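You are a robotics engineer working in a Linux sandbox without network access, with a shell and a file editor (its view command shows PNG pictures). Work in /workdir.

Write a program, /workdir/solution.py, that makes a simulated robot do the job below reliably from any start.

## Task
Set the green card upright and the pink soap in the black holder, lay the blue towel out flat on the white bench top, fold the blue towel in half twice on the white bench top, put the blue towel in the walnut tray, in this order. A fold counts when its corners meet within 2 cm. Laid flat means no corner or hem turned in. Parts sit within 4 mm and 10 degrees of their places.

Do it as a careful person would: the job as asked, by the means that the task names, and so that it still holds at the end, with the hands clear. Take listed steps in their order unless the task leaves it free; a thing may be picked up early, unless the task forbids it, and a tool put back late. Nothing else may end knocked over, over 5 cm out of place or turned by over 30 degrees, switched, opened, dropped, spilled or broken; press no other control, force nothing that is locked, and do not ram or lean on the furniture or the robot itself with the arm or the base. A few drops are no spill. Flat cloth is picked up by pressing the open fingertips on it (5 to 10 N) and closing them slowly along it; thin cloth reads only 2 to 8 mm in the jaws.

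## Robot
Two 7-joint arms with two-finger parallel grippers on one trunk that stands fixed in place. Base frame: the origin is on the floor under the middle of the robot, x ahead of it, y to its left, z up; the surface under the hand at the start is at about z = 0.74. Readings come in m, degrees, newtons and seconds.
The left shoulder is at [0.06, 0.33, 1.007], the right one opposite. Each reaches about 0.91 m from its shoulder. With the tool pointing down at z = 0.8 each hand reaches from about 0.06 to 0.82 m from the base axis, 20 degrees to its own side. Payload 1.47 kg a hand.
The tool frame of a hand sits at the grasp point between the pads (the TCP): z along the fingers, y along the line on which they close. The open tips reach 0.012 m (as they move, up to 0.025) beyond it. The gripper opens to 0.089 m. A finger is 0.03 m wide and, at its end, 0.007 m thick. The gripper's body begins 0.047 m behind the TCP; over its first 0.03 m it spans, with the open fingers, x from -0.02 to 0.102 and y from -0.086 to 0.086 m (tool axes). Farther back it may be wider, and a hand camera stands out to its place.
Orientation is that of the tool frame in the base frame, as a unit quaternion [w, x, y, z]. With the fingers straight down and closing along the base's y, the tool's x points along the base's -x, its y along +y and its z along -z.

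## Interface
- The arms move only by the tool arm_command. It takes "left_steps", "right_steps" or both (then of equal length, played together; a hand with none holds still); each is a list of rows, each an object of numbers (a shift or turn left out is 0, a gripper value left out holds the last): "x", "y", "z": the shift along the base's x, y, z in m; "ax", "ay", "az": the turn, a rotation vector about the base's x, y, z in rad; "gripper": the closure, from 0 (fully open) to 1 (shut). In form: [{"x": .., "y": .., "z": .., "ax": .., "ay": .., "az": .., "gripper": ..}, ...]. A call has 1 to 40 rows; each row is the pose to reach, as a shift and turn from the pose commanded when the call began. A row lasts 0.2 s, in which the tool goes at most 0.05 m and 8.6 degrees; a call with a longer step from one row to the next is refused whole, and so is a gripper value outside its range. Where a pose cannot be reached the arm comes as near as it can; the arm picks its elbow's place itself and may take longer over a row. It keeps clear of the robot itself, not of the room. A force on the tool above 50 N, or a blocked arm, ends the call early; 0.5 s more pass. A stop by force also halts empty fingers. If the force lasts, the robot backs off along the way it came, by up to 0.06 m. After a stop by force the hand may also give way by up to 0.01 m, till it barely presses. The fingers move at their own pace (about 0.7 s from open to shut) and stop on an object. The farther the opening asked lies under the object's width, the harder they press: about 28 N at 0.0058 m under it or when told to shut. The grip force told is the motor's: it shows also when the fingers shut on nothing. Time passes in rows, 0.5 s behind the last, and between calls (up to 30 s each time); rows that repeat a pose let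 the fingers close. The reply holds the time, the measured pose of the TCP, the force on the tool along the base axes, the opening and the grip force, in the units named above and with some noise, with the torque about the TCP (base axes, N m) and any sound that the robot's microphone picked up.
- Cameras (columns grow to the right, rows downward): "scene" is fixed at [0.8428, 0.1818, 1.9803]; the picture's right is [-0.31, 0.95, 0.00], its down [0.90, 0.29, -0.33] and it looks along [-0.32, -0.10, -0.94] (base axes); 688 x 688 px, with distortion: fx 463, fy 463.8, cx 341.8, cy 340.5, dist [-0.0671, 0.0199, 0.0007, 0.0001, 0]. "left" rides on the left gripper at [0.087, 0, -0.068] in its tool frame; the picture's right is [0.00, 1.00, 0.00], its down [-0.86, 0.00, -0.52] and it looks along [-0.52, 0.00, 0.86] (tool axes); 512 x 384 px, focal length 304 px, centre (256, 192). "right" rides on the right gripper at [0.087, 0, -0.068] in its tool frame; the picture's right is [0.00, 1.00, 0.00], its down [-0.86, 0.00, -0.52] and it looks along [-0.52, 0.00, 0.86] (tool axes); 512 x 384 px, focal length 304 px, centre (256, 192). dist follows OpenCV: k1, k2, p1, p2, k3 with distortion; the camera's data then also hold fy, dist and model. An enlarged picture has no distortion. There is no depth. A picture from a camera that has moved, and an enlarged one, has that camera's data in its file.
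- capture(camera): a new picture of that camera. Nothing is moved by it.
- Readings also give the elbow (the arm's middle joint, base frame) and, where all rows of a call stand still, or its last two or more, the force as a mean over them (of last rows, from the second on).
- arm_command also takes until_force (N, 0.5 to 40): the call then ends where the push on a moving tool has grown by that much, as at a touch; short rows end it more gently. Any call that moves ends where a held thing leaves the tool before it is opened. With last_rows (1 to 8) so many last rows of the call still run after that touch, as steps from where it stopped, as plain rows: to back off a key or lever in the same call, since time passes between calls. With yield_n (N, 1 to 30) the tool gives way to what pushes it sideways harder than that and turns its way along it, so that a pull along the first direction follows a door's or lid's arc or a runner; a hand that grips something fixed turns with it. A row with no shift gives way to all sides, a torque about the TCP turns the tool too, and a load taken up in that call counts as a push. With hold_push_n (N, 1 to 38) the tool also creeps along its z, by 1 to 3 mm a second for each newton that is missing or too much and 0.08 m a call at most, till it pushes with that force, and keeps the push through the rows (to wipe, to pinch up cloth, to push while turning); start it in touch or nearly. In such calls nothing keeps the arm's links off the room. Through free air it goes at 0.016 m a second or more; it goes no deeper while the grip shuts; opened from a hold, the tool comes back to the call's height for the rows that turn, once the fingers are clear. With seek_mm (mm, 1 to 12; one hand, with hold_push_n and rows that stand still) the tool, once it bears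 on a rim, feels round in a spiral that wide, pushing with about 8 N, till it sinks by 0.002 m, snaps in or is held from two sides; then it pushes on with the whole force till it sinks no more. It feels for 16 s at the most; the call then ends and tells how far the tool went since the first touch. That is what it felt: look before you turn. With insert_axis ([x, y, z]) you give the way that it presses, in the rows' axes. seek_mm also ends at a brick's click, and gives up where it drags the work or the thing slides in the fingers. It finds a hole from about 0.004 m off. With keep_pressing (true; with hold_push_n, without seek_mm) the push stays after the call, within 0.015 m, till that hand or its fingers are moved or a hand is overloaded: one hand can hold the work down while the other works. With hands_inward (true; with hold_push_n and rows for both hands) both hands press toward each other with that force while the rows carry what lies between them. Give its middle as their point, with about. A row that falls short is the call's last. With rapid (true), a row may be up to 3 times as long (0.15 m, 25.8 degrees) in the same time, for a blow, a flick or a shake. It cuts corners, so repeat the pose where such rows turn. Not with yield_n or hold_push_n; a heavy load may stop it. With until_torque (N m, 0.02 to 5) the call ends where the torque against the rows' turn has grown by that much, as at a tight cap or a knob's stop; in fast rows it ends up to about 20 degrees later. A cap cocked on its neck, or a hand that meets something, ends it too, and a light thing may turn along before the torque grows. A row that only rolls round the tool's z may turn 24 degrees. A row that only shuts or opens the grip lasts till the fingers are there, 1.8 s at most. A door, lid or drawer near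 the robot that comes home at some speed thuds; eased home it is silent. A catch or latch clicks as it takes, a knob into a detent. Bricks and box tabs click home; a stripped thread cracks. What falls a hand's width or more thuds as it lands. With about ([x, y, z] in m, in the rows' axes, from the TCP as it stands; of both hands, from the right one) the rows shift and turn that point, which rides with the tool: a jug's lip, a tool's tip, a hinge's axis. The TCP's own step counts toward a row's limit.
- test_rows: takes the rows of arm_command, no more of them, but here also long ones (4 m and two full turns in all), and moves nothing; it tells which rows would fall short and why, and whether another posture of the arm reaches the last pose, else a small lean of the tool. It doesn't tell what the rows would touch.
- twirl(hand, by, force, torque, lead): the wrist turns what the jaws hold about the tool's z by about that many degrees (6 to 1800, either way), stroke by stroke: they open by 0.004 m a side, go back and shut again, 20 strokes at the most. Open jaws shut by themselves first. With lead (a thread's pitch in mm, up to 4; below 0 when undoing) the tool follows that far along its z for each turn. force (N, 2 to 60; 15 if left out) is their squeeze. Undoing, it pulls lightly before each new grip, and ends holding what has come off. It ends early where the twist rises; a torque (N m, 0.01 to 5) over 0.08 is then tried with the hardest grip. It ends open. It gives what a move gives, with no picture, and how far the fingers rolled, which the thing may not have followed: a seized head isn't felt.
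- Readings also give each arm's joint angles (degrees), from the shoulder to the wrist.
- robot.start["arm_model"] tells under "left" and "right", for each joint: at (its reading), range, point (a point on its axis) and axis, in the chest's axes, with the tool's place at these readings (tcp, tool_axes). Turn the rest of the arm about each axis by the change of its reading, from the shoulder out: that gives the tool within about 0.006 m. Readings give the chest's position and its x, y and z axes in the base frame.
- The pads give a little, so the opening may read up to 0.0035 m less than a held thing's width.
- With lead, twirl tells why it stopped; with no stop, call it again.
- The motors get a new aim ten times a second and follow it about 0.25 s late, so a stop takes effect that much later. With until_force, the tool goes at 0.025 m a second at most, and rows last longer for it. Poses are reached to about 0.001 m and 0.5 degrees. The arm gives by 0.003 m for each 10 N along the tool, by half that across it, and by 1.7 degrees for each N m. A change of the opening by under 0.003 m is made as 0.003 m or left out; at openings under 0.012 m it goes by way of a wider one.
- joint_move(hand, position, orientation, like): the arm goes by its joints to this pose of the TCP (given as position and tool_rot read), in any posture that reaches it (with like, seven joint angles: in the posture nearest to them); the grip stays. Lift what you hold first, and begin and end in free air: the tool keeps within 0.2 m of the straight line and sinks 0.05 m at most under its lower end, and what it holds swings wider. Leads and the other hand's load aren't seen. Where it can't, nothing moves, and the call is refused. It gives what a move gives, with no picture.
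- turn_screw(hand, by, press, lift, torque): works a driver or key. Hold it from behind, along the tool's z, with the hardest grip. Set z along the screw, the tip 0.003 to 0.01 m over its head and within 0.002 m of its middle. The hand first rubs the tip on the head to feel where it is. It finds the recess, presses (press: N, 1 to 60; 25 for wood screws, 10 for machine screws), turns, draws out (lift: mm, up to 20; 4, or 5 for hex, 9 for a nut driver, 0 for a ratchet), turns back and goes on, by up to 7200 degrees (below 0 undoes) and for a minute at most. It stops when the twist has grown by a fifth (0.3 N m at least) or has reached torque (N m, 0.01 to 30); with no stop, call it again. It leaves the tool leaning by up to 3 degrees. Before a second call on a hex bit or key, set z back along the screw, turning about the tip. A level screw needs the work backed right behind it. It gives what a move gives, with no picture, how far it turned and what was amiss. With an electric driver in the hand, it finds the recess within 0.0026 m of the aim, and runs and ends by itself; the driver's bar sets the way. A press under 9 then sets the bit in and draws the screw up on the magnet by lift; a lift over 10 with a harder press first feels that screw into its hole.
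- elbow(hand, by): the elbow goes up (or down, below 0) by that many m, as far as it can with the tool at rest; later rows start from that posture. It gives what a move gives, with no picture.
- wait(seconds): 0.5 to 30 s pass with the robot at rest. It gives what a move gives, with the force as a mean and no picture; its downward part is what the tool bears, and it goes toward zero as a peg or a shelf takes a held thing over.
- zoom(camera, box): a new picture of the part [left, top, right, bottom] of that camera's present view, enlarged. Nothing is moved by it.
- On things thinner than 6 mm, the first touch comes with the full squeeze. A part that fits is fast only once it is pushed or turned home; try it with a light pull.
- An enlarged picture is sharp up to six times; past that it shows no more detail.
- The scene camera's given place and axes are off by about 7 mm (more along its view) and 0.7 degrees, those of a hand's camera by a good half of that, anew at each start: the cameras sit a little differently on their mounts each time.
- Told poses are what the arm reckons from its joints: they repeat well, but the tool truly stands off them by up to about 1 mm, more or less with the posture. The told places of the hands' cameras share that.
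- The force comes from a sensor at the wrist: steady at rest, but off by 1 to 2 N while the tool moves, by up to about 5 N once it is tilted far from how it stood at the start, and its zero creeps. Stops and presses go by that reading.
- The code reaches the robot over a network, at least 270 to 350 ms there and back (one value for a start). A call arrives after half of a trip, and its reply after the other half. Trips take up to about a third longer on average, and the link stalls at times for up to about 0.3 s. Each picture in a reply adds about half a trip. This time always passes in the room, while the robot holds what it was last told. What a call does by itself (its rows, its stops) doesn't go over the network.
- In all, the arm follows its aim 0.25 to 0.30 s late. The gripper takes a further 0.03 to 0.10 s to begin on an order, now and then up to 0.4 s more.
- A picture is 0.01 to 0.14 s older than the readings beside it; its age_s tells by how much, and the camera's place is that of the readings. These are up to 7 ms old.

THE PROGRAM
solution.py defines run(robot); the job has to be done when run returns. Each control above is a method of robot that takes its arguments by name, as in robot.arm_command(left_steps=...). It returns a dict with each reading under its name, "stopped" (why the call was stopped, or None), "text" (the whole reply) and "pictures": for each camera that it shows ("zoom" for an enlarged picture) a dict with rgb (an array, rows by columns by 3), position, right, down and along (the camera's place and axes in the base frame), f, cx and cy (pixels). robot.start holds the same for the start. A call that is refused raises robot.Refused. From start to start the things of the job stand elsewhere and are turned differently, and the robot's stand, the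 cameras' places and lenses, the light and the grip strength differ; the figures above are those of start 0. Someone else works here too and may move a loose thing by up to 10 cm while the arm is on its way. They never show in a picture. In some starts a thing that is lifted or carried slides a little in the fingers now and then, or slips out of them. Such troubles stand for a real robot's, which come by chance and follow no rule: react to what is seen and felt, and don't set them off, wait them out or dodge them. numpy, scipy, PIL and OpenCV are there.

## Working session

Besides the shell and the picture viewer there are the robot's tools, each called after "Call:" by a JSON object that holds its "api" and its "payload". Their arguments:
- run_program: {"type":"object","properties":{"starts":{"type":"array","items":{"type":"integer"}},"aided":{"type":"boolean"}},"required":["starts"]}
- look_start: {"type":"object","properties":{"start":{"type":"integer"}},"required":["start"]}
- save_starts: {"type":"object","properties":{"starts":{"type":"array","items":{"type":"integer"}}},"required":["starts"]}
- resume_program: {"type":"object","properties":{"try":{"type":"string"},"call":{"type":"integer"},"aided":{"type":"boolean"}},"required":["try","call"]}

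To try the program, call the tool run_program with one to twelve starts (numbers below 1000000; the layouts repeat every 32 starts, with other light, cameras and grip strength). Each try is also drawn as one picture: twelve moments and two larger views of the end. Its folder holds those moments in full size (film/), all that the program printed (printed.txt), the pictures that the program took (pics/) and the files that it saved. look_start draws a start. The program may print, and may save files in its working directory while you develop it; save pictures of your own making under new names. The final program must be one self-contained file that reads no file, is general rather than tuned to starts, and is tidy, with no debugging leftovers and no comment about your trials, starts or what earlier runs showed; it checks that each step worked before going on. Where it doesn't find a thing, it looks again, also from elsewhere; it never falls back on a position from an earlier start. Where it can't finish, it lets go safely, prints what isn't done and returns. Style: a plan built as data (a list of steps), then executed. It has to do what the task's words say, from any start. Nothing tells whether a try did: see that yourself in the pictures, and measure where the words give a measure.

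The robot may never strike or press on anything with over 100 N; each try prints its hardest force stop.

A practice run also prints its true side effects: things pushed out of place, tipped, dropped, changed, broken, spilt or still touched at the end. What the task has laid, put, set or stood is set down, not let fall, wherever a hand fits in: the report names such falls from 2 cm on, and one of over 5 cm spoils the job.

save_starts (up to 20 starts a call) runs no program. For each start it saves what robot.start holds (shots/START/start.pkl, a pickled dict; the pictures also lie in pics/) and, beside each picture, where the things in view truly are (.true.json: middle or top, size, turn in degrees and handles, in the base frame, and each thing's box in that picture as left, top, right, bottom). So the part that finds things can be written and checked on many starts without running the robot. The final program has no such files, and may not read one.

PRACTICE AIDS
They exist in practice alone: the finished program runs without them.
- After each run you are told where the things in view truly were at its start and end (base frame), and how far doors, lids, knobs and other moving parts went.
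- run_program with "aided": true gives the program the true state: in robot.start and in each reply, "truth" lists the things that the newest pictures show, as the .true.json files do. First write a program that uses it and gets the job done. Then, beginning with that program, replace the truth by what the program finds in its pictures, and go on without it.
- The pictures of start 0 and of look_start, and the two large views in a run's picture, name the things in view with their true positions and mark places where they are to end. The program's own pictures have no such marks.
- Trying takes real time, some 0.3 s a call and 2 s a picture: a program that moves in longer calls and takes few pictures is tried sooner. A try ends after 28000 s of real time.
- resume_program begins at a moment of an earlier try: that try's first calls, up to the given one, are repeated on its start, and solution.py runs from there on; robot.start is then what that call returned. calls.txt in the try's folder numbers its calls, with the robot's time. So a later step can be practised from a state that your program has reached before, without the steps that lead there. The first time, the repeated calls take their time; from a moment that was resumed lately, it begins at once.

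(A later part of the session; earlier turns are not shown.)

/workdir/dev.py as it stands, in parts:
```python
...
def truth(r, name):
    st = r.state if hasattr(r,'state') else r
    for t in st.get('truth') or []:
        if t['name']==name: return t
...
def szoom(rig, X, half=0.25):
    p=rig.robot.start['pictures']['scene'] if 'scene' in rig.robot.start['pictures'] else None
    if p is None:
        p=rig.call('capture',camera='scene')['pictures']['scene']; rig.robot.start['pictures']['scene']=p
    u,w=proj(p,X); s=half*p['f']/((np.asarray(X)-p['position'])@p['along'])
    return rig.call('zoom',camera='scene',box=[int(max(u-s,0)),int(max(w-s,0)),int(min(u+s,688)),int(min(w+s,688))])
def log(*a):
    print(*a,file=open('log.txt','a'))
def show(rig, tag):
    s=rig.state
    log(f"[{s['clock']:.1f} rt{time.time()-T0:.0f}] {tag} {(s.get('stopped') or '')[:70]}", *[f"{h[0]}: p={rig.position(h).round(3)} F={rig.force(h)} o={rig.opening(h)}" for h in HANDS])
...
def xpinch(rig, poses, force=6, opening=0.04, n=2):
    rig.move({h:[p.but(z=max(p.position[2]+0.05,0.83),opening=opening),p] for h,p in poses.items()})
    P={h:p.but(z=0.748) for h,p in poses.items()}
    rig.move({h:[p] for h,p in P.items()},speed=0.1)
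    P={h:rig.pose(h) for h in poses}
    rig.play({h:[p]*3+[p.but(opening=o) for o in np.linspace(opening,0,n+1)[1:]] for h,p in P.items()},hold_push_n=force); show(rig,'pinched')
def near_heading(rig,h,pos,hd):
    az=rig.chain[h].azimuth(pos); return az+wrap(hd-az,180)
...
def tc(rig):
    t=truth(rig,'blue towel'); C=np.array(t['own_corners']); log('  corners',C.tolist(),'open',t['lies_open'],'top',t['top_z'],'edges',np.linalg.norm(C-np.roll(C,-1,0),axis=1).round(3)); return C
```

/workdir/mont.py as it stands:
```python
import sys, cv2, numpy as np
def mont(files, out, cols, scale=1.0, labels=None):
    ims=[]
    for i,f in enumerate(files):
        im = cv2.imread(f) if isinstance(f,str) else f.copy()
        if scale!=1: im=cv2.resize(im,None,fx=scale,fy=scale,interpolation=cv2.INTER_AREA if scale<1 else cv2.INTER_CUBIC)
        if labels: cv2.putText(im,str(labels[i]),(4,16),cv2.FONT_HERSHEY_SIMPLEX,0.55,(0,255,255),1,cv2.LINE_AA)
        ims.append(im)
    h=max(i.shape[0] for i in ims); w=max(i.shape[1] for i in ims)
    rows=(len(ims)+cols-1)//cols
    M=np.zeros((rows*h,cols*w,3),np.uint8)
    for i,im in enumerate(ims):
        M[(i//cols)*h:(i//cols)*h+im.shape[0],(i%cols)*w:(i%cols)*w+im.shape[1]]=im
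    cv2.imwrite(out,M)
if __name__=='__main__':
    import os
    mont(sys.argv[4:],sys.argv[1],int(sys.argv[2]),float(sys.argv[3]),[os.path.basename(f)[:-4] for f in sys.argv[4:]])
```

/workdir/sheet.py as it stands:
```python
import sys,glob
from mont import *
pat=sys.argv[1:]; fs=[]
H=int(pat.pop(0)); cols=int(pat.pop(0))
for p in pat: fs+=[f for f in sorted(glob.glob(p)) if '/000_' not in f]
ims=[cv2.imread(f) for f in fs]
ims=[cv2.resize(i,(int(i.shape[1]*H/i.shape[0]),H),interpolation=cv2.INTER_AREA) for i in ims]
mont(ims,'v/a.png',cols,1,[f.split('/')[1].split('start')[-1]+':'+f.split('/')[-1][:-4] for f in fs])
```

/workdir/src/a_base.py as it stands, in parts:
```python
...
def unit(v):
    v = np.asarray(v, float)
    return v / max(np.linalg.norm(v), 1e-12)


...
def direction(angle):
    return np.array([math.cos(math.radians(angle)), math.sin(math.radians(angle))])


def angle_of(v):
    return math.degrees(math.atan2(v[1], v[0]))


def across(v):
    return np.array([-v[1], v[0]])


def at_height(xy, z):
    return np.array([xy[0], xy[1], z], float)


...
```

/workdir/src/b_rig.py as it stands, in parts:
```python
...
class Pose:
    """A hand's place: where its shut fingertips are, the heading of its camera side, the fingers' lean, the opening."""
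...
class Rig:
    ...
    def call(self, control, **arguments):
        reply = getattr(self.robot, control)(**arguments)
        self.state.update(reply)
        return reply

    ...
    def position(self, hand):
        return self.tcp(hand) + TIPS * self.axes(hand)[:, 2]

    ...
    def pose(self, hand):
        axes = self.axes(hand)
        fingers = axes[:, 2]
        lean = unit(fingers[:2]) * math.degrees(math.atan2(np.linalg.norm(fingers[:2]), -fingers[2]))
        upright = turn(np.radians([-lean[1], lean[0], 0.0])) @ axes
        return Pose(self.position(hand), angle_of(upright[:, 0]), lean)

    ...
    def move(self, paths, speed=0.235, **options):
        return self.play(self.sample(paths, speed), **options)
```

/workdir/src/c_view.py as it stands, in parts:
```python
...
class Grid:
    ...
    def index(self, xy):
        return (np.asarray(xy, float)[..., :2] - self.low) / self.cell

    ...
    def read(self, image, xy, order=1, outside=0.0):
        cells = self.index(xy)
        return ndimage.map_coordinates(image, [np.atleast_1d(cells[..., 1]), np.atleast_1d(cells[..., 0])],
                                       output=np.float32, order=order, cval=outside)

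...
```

```bash
cd /workdir; for d in runs/007*; do cut -c1-210 $d/log.txt; done; python3 sheet.py 400 3 'runs/007*/pics/*.png'
```

```text
[6.7 rt4] ready  l: p=[0.45 0.35 0.98] F=[ 0.  -0.1  0. ] o=0.0396 r: p=[ 0.35 -0.3   0.98] F=[ 0.2 -0.1 -0.2] o=0.0396
[16.2 rt20] pinched  l: p=[0.569 0.066 0.743] F=[-1.4 -0.1  5.7] o=0.0041 r: p=[ 0.351 -0.039  0.749] F=[0.6 0.9 6.4] o=0.0076
[18.2 rt26] lifted  l: p=[0.567 0.069 0.876] F=[-0.8 -0.2 -0.3] o=0.0041 r: p=[ 0.347 -0.042  0.877] F=[ 0.7  0.4 -0.3] o=0.0069
[21.7 rt39] up  l: p=[0.434 0.05  1.19 ] F=[ 0.3  0.2 -0.6] o=0.0041 r: p=[ 0.433 -0.15   1.19 ] F=[-0.3 -0.2 -0.2] o=0.0041
[25.2 rt50] stretched stopped in row 13 (left hand): the force on the tool changed by as muc l: p=[0.434 0.076 1.19 ] F=[-0.2 -1.6 -0.8] o=0.0041 r: p=[ 0.434 -0.177  1.19 ] F=[-0.2  1.8 -0.3] o=0.0043
[26.5 rt54] relaxed  l: p=[0.434 0.075 1.19 ] F=[-0.3 -0.6 -0.5] o=0.0041 r: p=[ 0.434 -0.174  1.189] F=[-0.1  0.6 -0.4] o=0.0041
  corners [[0.467, -0.221, 0.831], [0.468, 0.062, 0.799], [0.415, 0.09, 1.191], [0.418, -0.192, 1.179]] open 0.1 top 1.21 edges [0.285 0.397 0.282 0.353]
[33.4 rt76] laid  l: p=[0.274 0.074 0.75 ] F=[-0.1 -1.7 -0.4] o=0.0041 r: p=[ 0.274 -0.174  0.751] F=[0.6 1.6 2.3] o=0.0041
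  corners [[0.668, -0.23, 0.743], [0.684, 0.063, 0.743], [0.259, 0.089, 0.762], [0.255, -0.194, 0.753]] open 0.92 top 0.768 edges [0.293 0.426 0.283 0.415]
[36.2 rt83] released  l: p=[0.274 0.075 0.881] F=[ 0.3 -0.3  0.2] o=0.04 r: p=[ 0.273 -0.175  0.88 ] F=[ 0.  -0.2  0.3] o=0.04
  corners [[0.668, -0.23, 0.743], [0.684, 0.063, 0.743], [0.254, 0.089, 0.75], [0.241, -0.192, 0.745]] open 0.95 top 0.761 edges [0.293 0.431 0.281 0.429]
[6.5 rt4] ready  l: p=[0.45  0.349 0.98 ] F=[ 0.  -0.2 -0.1] o=0.0397 r: p=[ 0.35 -0.3   0.98] F=[ 0.  -0.4  0.3] o=0.0403
[15.7 rt20] pinched  l: p=[0.481 0.099 0.744] F=[-0.9 -0.8  6.3] o=0.008 r: p=[0.287 0.013 0.748] F=[0.7 1.2 5.9] o=0.0067
[17.6 rt27] lifted  l: p=[0.477 0.102 0.876] F=[-1.5 -0.7 -0.6] o=0.008 r: p=[0.283 0.01  0.877] F=[ 1.8  0.8 -0.3] o=0.0064
[21.0 rt38] up  l: p=[0.435 0.05  1.191] F=[ 0.6 -0.5 -1. ] o=0.0077 r: p=[ 0.434 -0.15   1.19 ] F=[ 0.3  0.1 -0.3] o=0.0061
[22.8 rt44] stretched stopped in row 5 (right hand): the force on the tool changed by as muc l: p=[0.435 0.055 1.19 ] F=[ 0.6 -2.  -0.7] o=0.0077 r: p=[ 0.434 -0.156  1.191] F=[ 0.3  1.6 -0.3] o=0.0061
[24.1 rt48] relaxed  l: p=[0.435 0.054 1.19 ] F=[ 0.8 -0.3 -0.7] o=0.0077 r: p=[ 0.434 -0.154  1.189] F=[0.2 0.4 0. ] o=0.0061
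  corners [[0.491, -0.043, 0.948], [0.466, -0.022, 0.821], [0.417, 0.066, 1.192], [0.432, -0.169, 1.167]] open 0.14 top 1.216 edges [0.131 0.384 0.237 0.259]
[31.0 rt72] laid  l: p=[0.273 0.054 0.75 ] F=[ 0.3 -0.2  0. ] o=0.0072 r: p=[ 0.274 -0.154  0.75 ] F=[0.2 0.4 0.9] o=0.0048
  corners [[0.603, -0.056, 0.753], [0.674, 0.012, 0.743], [0.26, 0.065, 0.761], [0.264, -0.175, 0.743]] open 0.68 top 0.776 edges [0.099 0.418 0.241 0.359]
[34.0 rt80] released  l: p=[0.273 0.054 0.879] F=[ 0.  -0.6 -0.2] o=0.0392 r: p=[ 0.273 -0.154  0.879] F=[-0.1 -0.3  0.1] o=0.0397
  corners [[0.604, -0.056, 0.753], [0.674, 0.012, 0.743], [0.246, 0.084, 0.747], [0.248, -0.178, 0.743]] open 0.73 top 0.774 edges [0.098 0.434 0.262 0.376]
```

View /workdir/v/a.png

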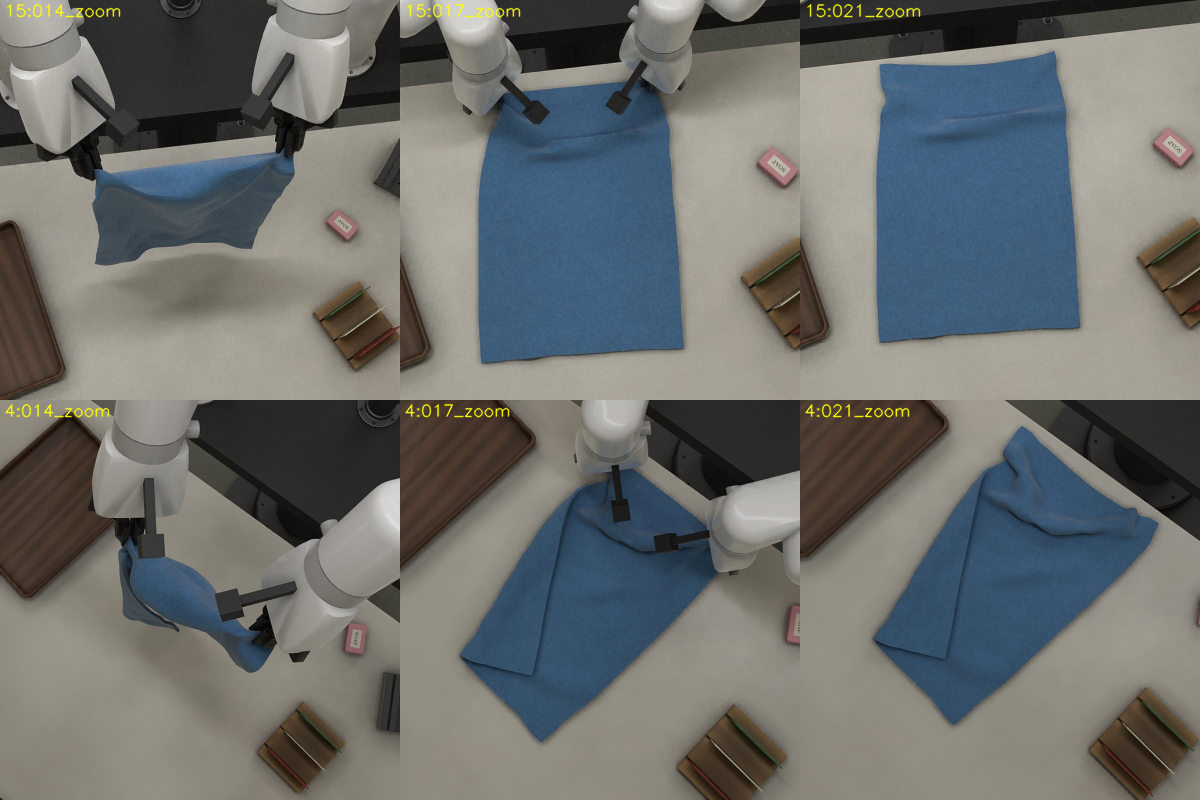

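```bash
cd /workdir && cat >> dev.py <<'E'
def variant():
    n=int(open('/workdir/variant').read()); open('/workdir/variant','w').write(str(n+1)); log('variant',n); return n
def look(rig,half=0.3):
    c=truth(rig,'blue towel')['centre']; szoom(rig,c,half); return tc(rig)
def aside(rig,hands=HANDS):
    rig.move({h:[Pose([0.30,0.42*(1 if h=='left' else -1),0.95],rig.pose(h).heading,opening=0.04)] for h in hands})
def xfold(rig,src,dst,opening=0.04,inset=0.014,short=0.02,peak=0.4,zend=0.765,endlean=0):
    P={}; d={}
    for h in src:
        d[h]=unit(dst[h]-src[h]); p=at_height(src[h]+d[h]*inset,0.78)
        P[h]=Pose(p,near_heading(rig,h,p,angle_of(d[h])+90))
    xpinch(rig,P,opening=opening)
    way={}
    for h in src:
        a=P[h].position[:2]; b=dst[h]-d[h]*short; L=np.linalg.norm(b-a)
        way[h]=[P[h].but(position=at_height(a+(b-a)*(1-np.cos(t))/2,0.745+(zend-0.745)*t/np.pi+peak*L*np.sin(t)),lean=-d[h]*endlean*t/np.pi) for t in np.linspace(0,np.pi,9)[1:]]
    rig.move(way,speed=0.15); show(rig,'over'); look(rig)
    rig.move({h:[rig.pose(h).but(opening=0.04)]+[rig.pose(h).but(z=0.88)] for h in src},speed=0.2); show(rig,'released')
    aside(rig,list(src))
E
echo 0 > variant
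cat > solution.py <<'E'
exec(open('/workdir/dev.py').read())
import pickle
def run(robot):
    robot.start.setdefault('arm_model',pickle.load(open('/workdir/shots/15/start.pkl','rb'))['arm_model'])
    log(list(robot.start))
    if 'chest position' not in robot.start: 
        r=robot.wait(seconds=0.5); robot.start.update(r)
    rig=Rig(robot); rig.call('capture',camera='scene'); C=tc(rig)[:,:2]
    v=variant()
    ex=unit(C[1]-C[2]+C[0]-C[3]); ey=across(ex)
    # tidy: drag the far corners
    P={h:Pose(at_height(c-ex*0.014-ey*s*0.014,0.78),angle_of(ey)*1.0,(0,0)) for h,c,s in (('left',C[1],1),('right',C[0],-1))}
    for h in P: P[h].heading=near_heading(rig,h,P[h].position,P[h].heading)
    xpinch(rig,P)
    rig.move({h:[p.but(z=0.755),p.but(z=0.755,shift=at_height(ex*0.045,0)),p.but(z=0.746,shift=at_height(ex*0.05,0)),p.but(z=0.746,shift=at_height(ex*0.05,0),opening=0.04),p.but(z=0.88,shift=at_height(ex*0.05,0))] for h,p in P.items()},speed=0.15)
    aside(rig); C=look(rig)[:,:2]
    ex=unit(C[1]-C[2]+C[0]-C[3]); ey=across(ex)
    xfold(rig,{'left':C[2]-ey*0.014,'right':C[3]+ey*0.014},{'left':C[1]-ey*0.014,'right':C[0]+ey*0.014})
    C=look(rig)[:,:2]
    a=(C[1]+C[2])/2-ex*0.105; b=(C[0]+C[3])/2-ex*0.105
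    xfold(rig,{'left':a},{'left':b},opening=0.05,inset=0.02,zend=0.775)
    C=look(rig)
E
```

```text
(no output)
```

Call:
{"api": "resume_program", "payload": {"try": "007_start15", "call": 15, "aided": true}}

```text
start 15: the program ran to its end; ended at 101 s after 24 calls; force stops 0; side effects: none; picture: runs/008_start15/film.png
truly, at the start (base frame, m): black holder middle [0.345, 0.397, 0.755], turned 141.0 degrees; green card middle [0.589, 0.218, 0.783], turned -63.0 degrees; pink soap middle [0.436, 0.248, 0.749], turned -141.0 degrees; blue towel middle [0.459, -0.059, 0.758], its own corners [[0.389, -0.075, 0.743], [0.501, -0.161, 0.743], [0.582, 0.084, 0.744], [0.327, -0.037, 0.751]], 34% lying open; white bench top top [0.579, -0.05, 0.74], turned -90.0 degrees; tray top [0.525, -0.443, 0.745], turned -76.0 degrees; cream card middle [0.626, 0.237, 0.783], turned -63.0 degrees; oak card rack middle [0.626, 0.237, 0.751], turned -63.0 degrees; red card middle [0.664, 0.256, 0.783], turned -63.0 degrees
truly, at the end (base frame, m): black holder middle [0.345, 0.397, 0.755], turned 141.0 degrees; green card middle [0.589, 0.218, 0.783], turned -63.0 degrees; pink soap middle [0.436, 0.248, 0.749], turned -141.0 degrees; blue towel middle [0.636, -0.112, 0.756], its own corners [[0.713, -0.213, 0.743], [0.707, -0.071, 0.775], [0.745, -0.072, 0.766], [0.753, -0.214, 0.746]], 31% lying open; white bench top top [0.579, -0.05, 0.74], turned -90.0 degrees; tray top [0.525, -0.443, 0.745], turned -76.0 degrees; walnut tray middle [0.525, -0.443, 0.752], turned -76.0 degrees; cream card middle [0.626, 0.237, 0.783], turned -63.0 degrees; oak card rack middle [0.626, 0.237, 0.751], turned -63.0 degrees; red card middle [0.664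, 0.256, 0.783], turned -63.0 degrees
```

```bash
cd /workdir; d=$(ls -d runs/* | tail -1); echo $d; cut -c1-250 $d/log.txt;  python3 sheet.py 400 3 "$d/pics/*zoom.png"
```

```text
runs/008_start15
['stopped', 'text', 'clock', 'left_position', 'left_tool_rot', 'left_ft_force', 'left_ft_torque', 'left_opening', 'left_finger_force', 'left_joint angles', 'left_elbow', 'right_position', 'right_tool_rot', 'right_ft_force', 'right_ft_torque', 'right_
  corners [[0.668, -0.23, 0.743], [0.684, 0.063, 0.743], [0.254, 0.089, 0.75], [0.241, -0.192, 0.745]] open 0.95 top 0.761 edges [0.293 0.431 0.281 0.429]
variant 0
[50.6 rt96] pinched  l: p=[0.669 0.048 0.744] F=[-0.8 -0.6  6.2] o=0.0043 r: p=[ 0.657 -0.214  0.744] F=[-1.1  0.1  6.8] o=0.0036
  corners [[0.727, -0.228, 0.743], [0.744, 0.058, 0.743], [0.306, 0.094, 0.747], [0.29, -0.203, 0.745]] open 0.99 top 0.748 edges [0.287 0.439 0.297 0.438]
[68.0 rt119] pinched  l: p=[0.32  0.077 0.744] F=[ 1.3 -1.   5. ] o=0.0043 r: p=[ 0.306 -0.189  0.744] F=[0.1 1.4 6.4] o=0.0043
[73.8 rt135] over  l: p=[0.721 0.047 0.762] F=[ 0.  -0.4  1.8] o=0.0043 r: p=[ 0.707 -0.215  0.762] F=[0.2 0.  0.5] o=0.0043
  corners [[0.713, -0.228, 0.743], [0.728, 0.065, 0.742], [0.721, 0.053, 0.77], [0.705, -0.23, 0.76]] open 0.46 top 0.774 edges [0.293 0.031 0.284 0.019]
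[76.5 rt144] released  l: p=[0.72  0.048 0.83 ] F=[0.2 0.  0.1] o=0.04 r: p=[ 0.706 -0.214  0.84 ] F=[ 0.2  0.2 -0.2] o=0.0405
  corners [[0.713, -0.228, 0.743], [0.727, 0.066, 0.743], [0.769, 0.06, 0.747], [0.753, -0.23, 0.746]] open 0.55 top 0.759 edges [0.294 0.043 0.29  0.04 ]
[90.8 rt164] pinched  l: p=[0.644 0.048 0.746] F=[-0.6 -1.2  6.8] o=0.0092 r: p=[ 0.3   -0.42   0.951] F=[-0.2  0.   0.1] o=0.0405
[93.7 rt175] over  l: p=[ 0.632 -0.094  0.853] F=[ 0.  -0.1 -1.3] o=0.0088 r: p=[ 0.3  -0.42  0.95] F=[ 0.  -0.2  0. ] o=0.0405
  corners [[0.713, -0.213, 0.743], [0.706, -0.069, 0.843], [0.737, -0.066, 0.824], [0.753, -0.214, 0.746]] open 0.29 top 0.876 edges [0.175 0.036 0.168 0.04 ]
[95.6 rt183] released  l: p=[ 0.631 -0.092  0.862] F=[ 0.   0.1 -0.3] o=0.04 r: p=[ 0.3  -0.42  0.95] F=[ 0.  -0.1  0. ] o=0.0405
  corners [[0.713, -0.213, 0.743], [0.707, -0.071, 0.775], [0.745, -0.072, 0.766], [0.753, -0.214, 0.746]] open 0.31 top 0.809 edges [0.146 0.039 0.144 0.04 ]
```

View /workdir/v/a.png

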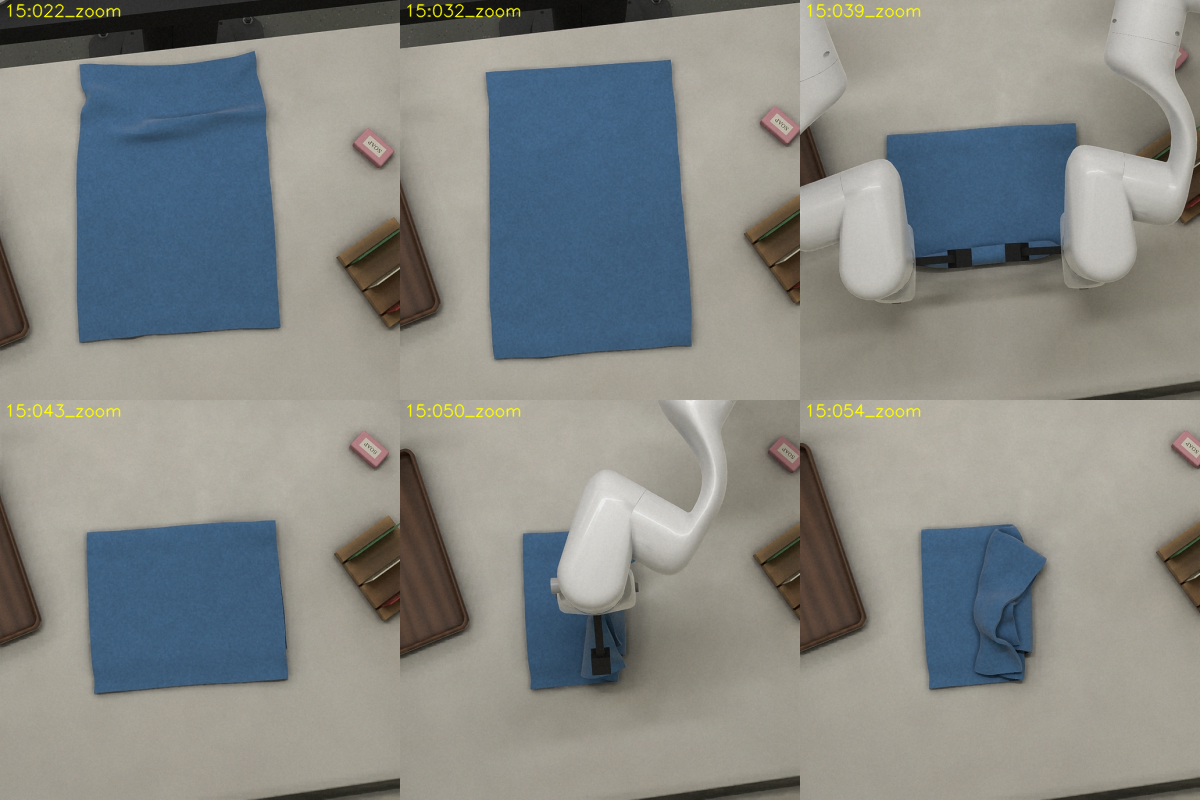

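```bash
cd /workdir && cat runs/008_start15/calls.txt | tr '\n' ';'; python3 - <<'E'
s=open('dev.py').read()
s=s[:s.index('def xfold')]
s+='''
def autolean(rig,h,p):
    d=np.asarray(p)-rig.chain[h].shoulder; r=np.linalg.norm(d[:2])
    for l in np.radians(np.arange(0,62,2)):
        if math.hypot(r-0.272*math.sin(l)-0.076*math.cos(l), d[2]+0.272*math.cos(l)-0.076*math.sin(l))<0.62: break
    return unit(d[:2])*math.degrees(l)
def xfold(rig,src,dst,opening=0.04,inset=0.014,short=0.047,peak=0.35,zend=0.755,lean0=0):
    P={}; d={}
    for h in src:
        d[h]=unit(dst[h]-src[h]); p=at_height(src[h]+d[h]*inset,0.78)
        hd=near_heading(rig,h,p,angle_of(d[h])+90)
        P[h]=Pose(p,hd,direction(hd)*lean0)
    xpinch(rig,P,opening=opening)
    way={}
    for h in src:
        a=P[h].position[:2]; b=dst[h]-d[h]*short; L=np.linalg.norm(b-a)
        pts=[at_height(a+(b-a)*(0.5*(1-np.cos(t))/2+0.5*t/np.pi),0.745+(zend-0.745)*t/np.pi+peak*L*np.sin(t)) for t in np.linspace(0,np.pi,9)[1:]]
        way[h]=[P[h].but(position=q,lean=autolean(rig,h,q)) for q in pts]
    rig.move(way,speed=0.15); show(rig,'over'); look(rig,0.25)
    rig.move({h:[rig.pose(h).but(opening=0.04)]+[rig.pose(h).but(z=0.88,lean=autolean(rig,h,rig.pose(h).but(z=0.88).position))] for h in src},speed=0.2); show(rig,'released')
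    aside(rig,list(src))
'''
open('dev.py','w').write(s)
E
echo 0 > variant
cat > solution.py <<'E'
exec(open('/workdir/dev.py').read())
def run(robot):
    rig=Rig(robot); rig.call('capture',camera='scene'); C=tc(rig)[:,:2]
    v=variant()
    ex=unit(C[1]-C[2]+C[0]-C[3]); ey=across(ex)
    if v==0:
        xfold(rig,{'right':(C[2]+C[3])/2},{'right':(C[0]+C[1])/2})
        C=look(rig,0.25)[:,:2]
        a=(C[1]+C[2])/2-ex*0.105; b=(C[0]+C[3])/2-ex*0.105
        xfold(rig,{'right':a},{'right':b},opening=0.04,inset=0.014,zend=0.765)
    if v==1:
        xfold(rig,{'right':(C[2]+C[1])/2},{'right':(C[0]+C[3])/2})
        C=look(rig,0.25)[:,:2]
        a=(C[3]+C[2])/2+ey*0.07; b=(C[0]+C[1])/2+ey*0.07
        xfold(rig,{'right':a},{'right':b},opening=0.04,inset=0.014,zend=0.765)
    C=look(rig,0.25)
E
```

```text
1 5.2 s arm_command;2 6.7 s arm_command;3 11.8 s arm_command;4 13.1 s arm_command;5 16.2 s arm_command;6 18.2 s arm_command;7 21.7 s arm_command;8 25.2 s arm_command;9 26.5 s arm_command;10 26.9 s zoom;11 33.4 s arm_command;12 33.8 s zoom;13 36.2 s arm_command;14 39.9 s arm_command;15 40.2 s zoom;16 40.7 s capture;17 46.1 s arm_command;18 47.5 s arm_command;19 50.6 s arm_command;20 53.7 s arm_command;21 58.5 s arm_command;22 58.8 s capture;23 59.3 s zoom;24 63.4 s arm_command;25 64.7 s arm_command;26 68.0 s arm_command;27 73.8 s arm_command;28 74.1 s zoom;29 76.5 s arm_command;30 81.1 s arm_command;31 81.5 s zoom;32 86.3 s arm_command;33 87.6 s arm_command;34 90.8 s arm_command;35 93.7 s arm_command;36 94.0 s zoom;37 95.6 s arm_command;38 100.0 s arm_command;39 100.3 s zoom;
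```

Call:
{"api": "resume_program", "payload": {"try": "008_start15", "call": 23, "aided": true}}

```text
start 15: the program ran to its end; ended at 99 s after 18 calls; force stops 0; side effects: none; picture: runs/009_start15/film.png
truly, at the start (base frame, m): black holder middle [0.345, 0.397, 0.755], turned 141.0 degrees; green card middle [0.589, 0.218, 0.783], turned -63.0 degrees; pink soap middle [0.436, 0.248, 0.749], turned -141.0 degrees; blue towel middle [0.459, -0.059, 0.758], its own corners [[0.389, -0.075, 0.743], [0.501, -0.161, 0.743], [0.582, 0.084, 0.744], [0.327, -0.037, 0.751]], 34% lying open; white bench top top [0.579, -0.05, 0.74], turned -90.0 degrees; tray top [0.525, -0.443, 0.745], turned -76.0 degrees; cream card middle [0.626, 0.237, 0.783], turned -63.0 degrees; oak card rack middle [0.626, 0.237, 0.751], turned -63.0 degrees; red card middle [0.664, 0.256, 0.783], turned -63.0 degrees
truly, at the end (base frame, m): black holder middle [0.345, 0.397, 0.755], turned 141.0 degrees; green card middle [0.589, 0.218, 0.783], turned -63.0 degrees; pink soap middle [0.436, 0.248, 0.749], turned -141.0 degrees; blue towel middle [0.61, -0.097, 0.754], its own corners [[0.729, -0.224, 0.743], [0.679, 0.065, 0.743], [0.611, -0.093, 0.804], [0.603, -0.104, 0.755]], 40% lying open; tray top [0.525, -0.443, 0.745], turned -76.0 degrees; walnut tray middle [0.525, -0.443, 0.752], turned -76.0 degrees; cream card middle [0.626, 0.237, 0.783], turned -63.0 degrees; oak card rack middle [0.626, 0.237, 0.751], turned -63.0 degrees; red card middle [0.664, 0.256, 0.783], turned -63.0 degrees
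```

Call:
{"api": "resume_program", "payload": {"try": "008_start15", "call": 23, "aided": true}}

```text
start 15: the program ran to its end; ended at 99 s after 18 calls; force stops 0; side effects: none; picture: runs/010_start15/film.png
truly, at the start (base frame, m): black holder middle [0.345, 0.397, 0.755], turned 141.0 degrees; green card middle [0.589, 0.218, 0.783], turned -63.0 degrees; pink soap middle [0.436, 0.248, 0.749], turned -141.0 degrees; blue towel middle [0.459, -0.059, 0.758], its own corners [[0.389, -0.075, 0.743], [0.501, -0.161, 0.743], [0.582, 0.084, 0.744], [0.327, -0.037, 0.751]], 34% lying open; white bench top top [0.579, -0.05, 0.74], turned -90.0 degrees; tray top [0.525, -0.443, 0.745], turned -76.0 degrees; cream card middle [0.626, 0.237, 0.783], turned -63.0 degrees; oak card rack middle [0.626, 0.237, 0.751], turned -63.0 degrees; red card middle [0.664, 0.256, 0.783], turned -63.0 degrees
truly, at the end (base frame, m): black holder middle [0.345, 0.397, 0.755], turned 141.0 degrees; green card middle [0.589, 0.218, 0.783], turned -63.0 degrees; pink soap middle [0.436, 0.248, 0.749], turned -141.0 degrees; blue towel middle [0.572, -0.105, 0.754], its own corners [[0.725, -0.227, 0.743], [0.628, 0.006, 0.743], [0.63, -0.003, 0.749], [0.419, -0.07, 0.743]], 41% lying open; white bench top top [0.579, -0.05, 0.74], turned -90.0 degrees; tray top [0.525, -0.443, 0.745], turned -76.0 degrees; walnut tray middle [0.525, -0.443, 0.752], turned -76.0 degrees; cream card middle [0.626, 0.237, 0.783], turned -63.0 degrees; oak card rack middle [0.626, 0.237, 0.751], turned -63.0 degrees; red card middle [0.664, 0.256, 0.783], turned -63.0 degrees
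```

```bash
cd /workdir; for d in $(ls -d runs/* | tail -2); do echo $d; cut -c1-170 $d/log.txt; done; python3 sheet.py 340 4 'runs/009*/pics/0[3-9]*zoom.png' 'runs/010*/pics/0[3-9]*zoom.png'
```

```text
runs/009_start15
  corners [[0.727, -0.228, 0.743], [0.744, 0.058, 0.743], [0.306, 0.094, 0.747], [0.29, -0.203, 0.745]] open 0.99 top 0.748 edges [0.287 0.439 0.297 0.438]
variant 0
[67.9 rt52] pinched  l: p=[0.3   0.421 0.951] F=[-0.1  0.  -0.2] o=0.0405 r: p=[ 0.314 -0.054  0.744] F=[ 0.9 -0.7  6.6] o=0.0048
[73.4 rt71] over  l: p=[0.3   0.421 0.951] F=[-0.1 -0.1 -0.1] o=0.0405 r: p=[ 0.687 -0.082  0.754] F=[-0.7 -0.4  1.8] o=0.0043
  corners [[0.728, -0.23, 0.743], [0.738, 0.06, 0.743], [0.59, -0.007, 0.783], [0.61, -0.104, 0.761]] open 0.5 top 0.783 edges [0.29  0.167 0.101 0.174]
[76.9 rt82] released  l: p=[0.3   0.421 0.951] F=[-0.2  0.1  0. ] o=0.0405 r: p=[ 0.686 -0.083  0.879] F=[-0.1 -0.2  0.4] o=0.0396
  corners [[0.729, -0.228, 0.743], [0.738, 0.059, 0.743], [0.588, -0.004, 0.781], [0.607, -0.105, 0.76]] open 0.5 top 0.782 edges [0.287 0.167 0.105 0.174]
[90.0 rt100] pinched  l: p=[0.3   0.421 0.951] F=[ 0.1  0.  -0.1] o=0.0405 r: p=[0.559 0.021 0.747] F=[0.4 0.  5.2] o=0.0048
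[92.5 rt109] over  l: p=[0.3   0.421 0.951] F=[-0.1 -0.4  0. ] o=0.0405 r: p=[ 0.561 -0.112  0.763] F=[0.  0.3 3.1] o=0.0048
  corners [[0.734, -0.224, 0.743], [0.67, 0.061, 0.743], [0.614, -0.108, 0.794], [0.604, -0.109, 0.755]] open 0.4 top 0.809 edges [0.292 0.185 0.04  0.174]
[96.0 rt120] released  l: p=[0.3   0.421 0.951] F=[-0.3 -0.1 -0.3] o=0.0405 r: p=[ 0.561 -0.113  0.878] F=[-0.4 -0.3  0.1] o=0.04
  corners [[0.729, -0.224, 0.743], [0.679, 0.065, 0.743], [0.611, -0.093, 0.804], [0.603, -0.104, 0.755]] open 0.4 top 0.811 edges [0.293 0.183 0.051 0.174]
runs/010_start15
  corners [[0.727, -0.228, 0.743], [0.744, 0.058, 0.743], [0.306, 0.094, 0.747], [0.29, -0.203, 0.745]] open 0.99 top 0.748 edges [0.287 0.439 0.297 0.438]
variant 1
[68.5 rt19] pinched  l: p=[0.3   0.421 0.951] F=[ 0.1 -0.4 -0.2] o=0.0405 r: p=[0.526 0.062 0.744] F=[ 0.5 -0.6  5.6] o=0.0043
[72.5 rt34] over  l: p=[0.3   0.421 0.951] F=[ 0.  -0.3 -0.1] o=0.0405 r: p=[ 0.51  -0.169  0.751] F=[-0.1  1.   2.6] o=0.0048
  corners [[0.723, -0.224, 0.743], [0.621, -0.003, 0.743], [0.407, -0.001, 0.743], [0.293, -0.195, 0.745]] open 0.57 top 0.78 edges [0.243 0.214 0.225 0.431]
[76.0 rt46] released  l: p=[0.3   0.421 0.951] F=[ 0.   0.1 -0.2] o=0.0405 r: p=[ 0.509 -0.169  0.879] F=[-0.2 -0.3 -0.3] o=0.0396
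  corners [[0.723, -0.224, 0.743], [0.621, 0.001, 0.743], [0.408, 0.003, 0.743], [0.293, -0.195, 0.745]] open 0.58 top 0.782 edges [0.247 0.213 0.229 0.431]
[88.7 rt66] pinched  l: p=[0.3   0.421 0.951] F=[ 0.  -0.2 -0.1] o=0.0405 r: p=[ 0.37  -0.025  0.746] F=[-1.6 -0.1  6.2] o=0.0056
[92.8 rt77] over  l: p=[0.3   0.421 0.951] F=[-0.1 -0.1 -0.4] o=0.0405 r: p=[ 0.63  -0.04   0.763] F=[-0.7 -0.5  0.1] o=0.0052
  corners [[0.725, -0.227, 0.743], [0.628, 0.006, 0.743], [0.63, -0.003, 0.749], [0.42, -0.071, 0.743]] open 0.4 top 0.789 edges [0.252 0.011 0.221 0.343]
[95.4 rt84] released  l: p=[0.3   0.421 0.951] F=[ 0.  -0.1 -0.2] o=0.0405 r: p=[ 0.629 -0.04   0.878] F=[-0.3 -0.1  0.1] o=0.0405
  corners [[0.725, -0.227, 0.743], [0.628, 0.006, 0.743], [0.63, -0.003, 0.749], [0.419, -0.07, 0.743]] open 0.41 top 0.789 edges [0.252 0.011 0.221 0.344]
```

View /workdir/v/a.png

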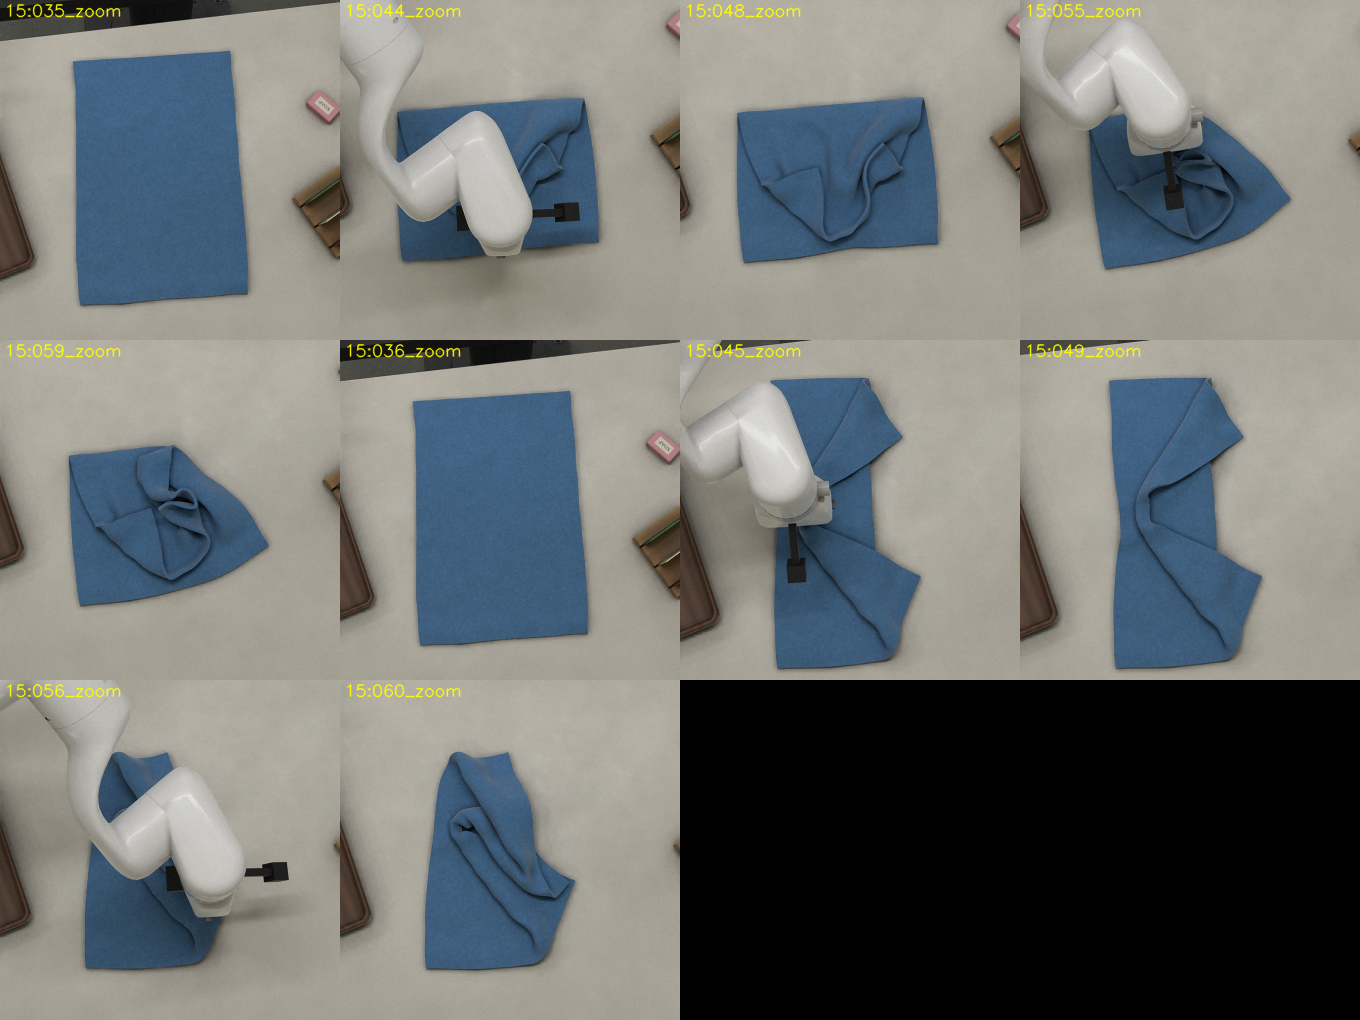

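```bash
cd /workdir && python3 - <<'E'
s=open('dev.py').read()
s=s.replace("P[h]=Pose(p,hd,direction(hd)*lean0)","P[h]=Pose(p,hd,direction(hd)*(lean0.get(h,0) if lean0 else 0))")
open('dev.py','w').write(s)
E
echo 0 > variant
cat > solution.py <<'E'
exec(open('/workdir/dev.py').read())
def run(robot):
    rig=Rig(robot); rig.call('capture',camera='scene'); C=tc(rig)[:,:2]
    v=variant()
    ex=unit(C[1]-C[2]+C[0]-C[3]); ey=across(ex)
    if v==0:
        xfold(rig,{'left':C[2]-ey*0.014,'right':C[3]+ey*0.014},{'left':C[1]-ey*0.014,'right':C[0]+ey*0.014})
        C=look(rig,0.25)[:,:2]
        a=(C[1]+C[2])/2-ex*0.105; b=(C[0]+C[3])/2-ex*0.105
        xfold(rig,{'right':a},{'right':b},opening=0.04,inset=0.014,zend=0.77,short=0.04,peak=0.5)
    if v==1:
        xfold(rig,{'left':C[2]+ex*0.014,'right':C[1]-ex*0.014},{'left':C[3]+ex*0.014,'right':C[0]-ex*0.014},lean0={'right':28})
        C=look(rig,0.25)[:,:2]
        a=(C[3]+C[2])/2+ey*0.07; b=(C[0]+C[1])/2+ey*0.07
        xfold(rig,{'right':a},{'right':b},opening=0.04,inset=0.014,zend=0.77,short=0.04,peak=0.45)
    C=look(rig,0.25)
E
```

```text
(no output)
```

Call:
{"api": "resume_program", "payload": {"try": "008_start15", "call": 23, "aided": true}}

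```text
start 15: the program ran to its end; ended at 105 s after 18 calls; force stops 0; side effects: none; picture: runs/011_start15/film.png
truly, at the start (base frame, m): black holder middle [0.345, 0.397, 0.755], turned 141.0 degrees; green card middle [0.589, 0.218, 0.783], turned -63.0 degrees; pink soap middle [0.436, 0.248, 0.749], turned -141.0 degrees; blue towel middle [0.459, -0.059, 0.758], its own corners [[0.389, -0.075, 0.743], [0.501, -0.161, 0.743], [0.582, 0.084, 0.744], [0.327, -0.037, 0.751]], 34% lying open; white bench top top [0.579, -0.05, 0.74], turned -90.0 degrees; tray top [0.525, -0.443, 0.745], turned -76.0 degrees; cream card middle [0.626, 0.237, 0.783], turned -63.0 degrees; oak card rack middle [0.626, 0.237, 0.751], turned -63.0 degrees; red card middle [0.664, 0.256, 0.783], turned -63.0 degrees
truly, at the end (base frame, m): black holder middle [0.345, 0.397, 0.755], turned 141.0 degrees; green card middle [0.589, 0.218, 0.783], turned -63.0 degrees; pink soap middle [0.436, 0.248, 0.749], turned -141.0 degrees; blue towel middle [0.623, -0.107, 0.751], its own corners [[0.722, -0.22, 0.743], [0.725, 0.075, 0.743], [0.692, -0.21, 0.758], [0.716, -0.214, 0.755]], 41% lying open; white bench top top [0.579, -0.05, 0.74], turned -90.0 degrees; tray top [0.525, -0.443, 0.745], turned -76.0 degrees; walnut tray middle [0.525, -0.443, 0.752], turned -76.0 degrees; cream card middle [0.626, 0.237, 0.783], turned -63.0 degrees; oak card rack middle [0.626, 0.237, 0.751], turned -63.0 degrees; red card middle [0.664, 0.256, 0.783], turned -63.0 degrees
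```

Call:
{"api": "resume_program", "payload": {"try": "008_start15", "call": 23, "aided": true}}

```text
start 15: the program ran to its end; ended at 106 s after 18 calls; force stops 0; side effects: none; picture: runs/012_start15/film.png
truly, at the start (base frame, m): black holder middle [0.345, 0.397, 0.755], turned 141.0 degrees; green card middle [0.589, 0.218, 0.783], turned -63.0 degrees; pink soap middle [0.436, 0.248, 0.749], turned -141.0 degrees; blue towel middle [0.459, -0.059, 0.758], its own corners [[0.389, -0.075, 0.743], [0.501, -0.161, 0.743], [0.582, 0.084, 0.744], [0.327, -0.037, 0.751]], 34% lying open; white bench top top [0.579, -0.05, 0.74], turned -90.0 degrees; tray top [0.525, -0.443, 0.745], turned -76.0 degrees; cream card middle [0.626, 0.237, 0.783], turned -63.0 degrees; oak card rack middle [0.626, 0.237, 0.751], turned -63.0 degrees; red card middle [0.664, 0.256, 0.783], turned -63.0 degrees
truly, at the end (base frame, m): black holder middle [0.345, 0.397, 0.755], turned 141.0 degrees; green card middle [0.589, 0.218, 0.783], turned -63.0 degrees; pink soap middle [0.436, 0.248, 0.749], turned -141.0 degrees; blue towel middle [0.608, -0.131, 0.755], its own corners [[0.716, -0.217, 0.743], [0.711, -0.214, 0.749], [0.728, -0.203, 0.759], [0.557, -0.038, 0.759]], 27% lying open; white bench top top [0.579, -0.05, 0.74], turned -90.0 degrees; tray top [0.525, -0.443, 0.745], turned -76.0 degrees; walnut tray middle [0.525, -0.443, 0.752], turned -76.0 degrees; cream card middle [0.626, 0.237, 0.783], turned -63.0 degrees; oak card rack middle [0.626, 0.237, 0.751], turned -63.0 degrees; red card middle [0.664, 0.256, 0.783], turned -63.0 degrees
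```

```bash
cd /workdir; for d in $(ls -d runs/* | tail -2); do echo $d; cut -c1-170 $d/log.txt; done; python3 sheet.py 340 5 'runs/011*/pics/0[3-9]*zoom.png' 'runs/012*/pics/0[3-9]*zoom.png'
```

```text
runs/011_start15
  corners [[0.727, -0.228, 0.743], [0.744, 0.058, 0.743], [0.306, 0.094, 0.747], [0.29, -0.203, 0.745]] open 0.99 top 0.748 edges [0.287 0.439 0.297 0.438]
variant 0
[68.5 rt19] pinched  l: p=[0.321 0.076 0.744] F=[ 1.  -1.4  5. ] o=0.0043 r: p=[ 0.307 -0.188  0.744] F=[-0.8  0.2  6.4] o=0.0043
[74.1 rt37] over  l: p=[0.694 0.049 0.752] F=[-0.5 -0.1  1.2] o=0.0041 r: p=[ 0.68  -0.213  0.753] F=[0.4 0.4 1.4] o=0.0043
  corners [[0.724, -0.226, 0.743], [0.731, 0.066, 0.743], [0.693, 0.056, 0.76], [0.678, -0.228, 0.75]] open 0.51 top 0.765 edges [0.292 0.043 0.285 0.047]
[77.7 rt48] released  l: p=[0.694 0.05  0.88 ] F=[-0.1 -0.2  0.1] o=0.04 r: p=[ 0.679 -0.212  0.879] F=[-0.1  0.   0.3] o=0.0405
  corners [[0.721, -0.227, 0.743], [0.73, 0.067, 0.743], [0.718, 0.069, 0.749], [0.714, -0.222, 0.756]] open 0.51 top 0.76 edges [0.294 0.014 0.291 0.016]
[94.6 rt73] pinched  l: p=[0.3   0.419 0.95 ] F=[ 0.3 -0.1 -0.3] o=0.04 r: p=[0.621 0.061 0.748] F=[ 0.3 -1.3  5.5] o=0.0036
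[98.7 rt84] over  l: p=[0.3  0.42 0.95] F=[-0.1 -0.2  0.1] o=0.04 r: p=[ 0.611 -0.177  0.765] F=[-0.3  0.2  0.3] o=0.0036
  corners [[0.722, -0.22, 0.743], [0.725, 0.075, 0.748], [0.691, -0.21, 0.757], [0.716, -0.215, 0.755]] open 0.41 top 0.78 edges [0.295 0.287 0.026 0.014]
[101.3 rt89] released  l: p=[0.3   0.419 0.949] F=[ 0.  -0.4  0. ] o=0.04 r: p=[ 0.611 -0.177  0.88 ] F=[-0.2 -0.2 -0.3] o=0.0396
  corners [[0.722, -0.22, 0.743], [0.725, 0.075, 0.743], [0.692, -0.21, 0.758], [0.716, -0.214, 0.755]] open 0.41 top 0.779 edges [0.295 0.287 0.025 0.015]
runs/012_start15
  corners [[0.727, -0.228, 0.743], [0.744, 0.058, 0.743], [0.306, 0.094, 0.747], [0.29, -0.203, 0.745]] open 0.99 top 0.748 edges [0.287 0.439 0.297 0.438]
variant 1
[69.8 rt16] pinched  l: p=[0.32  0.077 0.743] F=[ 0.1 -1.2  5.4] o=0.0043 r: p=[0.733 0.045 0.75 ] F=[-0.4 -1.   7. ] o=0.0041
[74.1 rt28] over  l: p=[ 0.304 -0.155  0.752] F=[0.  0.2 1.2] o=0.0048 r: p=[ 0.716 -0.179  0.755] F=[0.2 1.2 5.1] o=0.0041
  corners [[0.729, -0.219, 0.743], [0.722, -0.166, 0.749], [0.292, -0.154, 0.761], [0.285, -0.188, 0.745]] open 0.51 top 0.776 edges [0.054 0.43  0.038 0.445]
[78.6 rt40] released  l: p=[ 0.305 -0.155  0.88 ] F=[-0.1  0.  -0.7] o=0.0396 r: p=[ 0.714 -0.18   0.875] F=[-0.1 -0.1  0.8] o=0.04
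  corners [[0.73, -0.22, 0.743], [0.725, -0.213, 0.761], [0.292, -0.188, 0.753], [0.286, -0.185, 0.744]] open 0.51 top 0.761 edges [0.02  0.434 0.011 0.445]
[92.4 rt59] pinched  l: p=[0.3  0.42 0.95] F=[ 0.4 -0.3 -0.1] o=0.0396 r: p=[ 0.309 -0.117  0.747] F=[ 1.3 -0.2  5.1] o=0.0043
[98.2 rt74] over  l: p=[0.3  0.42 0.95] F=[ 0.2 -0.5 -0.2] o=0.0396 r: p=[ 0.691 -0.145  0.767] F=[-0.6  0.   0.3] o=0.0043
  corners [[0.716, -0.217, 0.743], [0.711, -0.214, 0.749], [0.715, -0.206, 0.772], [0.562, -0.034, 0.763]] open 0.27 top 0.795 edges [0.008 0.025 0.23  0.24 ]
[101.7 rt82] released  l: p=[0.3  0.42 0.95] F=[ 0.1 -0.6 -0.3] o=0.0396 r: p=[ 0.691 -0.144  0.879] F=[-0.4 -0.4  0.3] o=0.0392
  corners [[0.716, -0.217, 0.743], [0.711, -0.214, 0.749], [0.728, -0.203, 0.759], [0.557, -0.038, 0.759]] open 0.27 top 0.788 edges [0.008 0.023 0.238 0.24 ]
```

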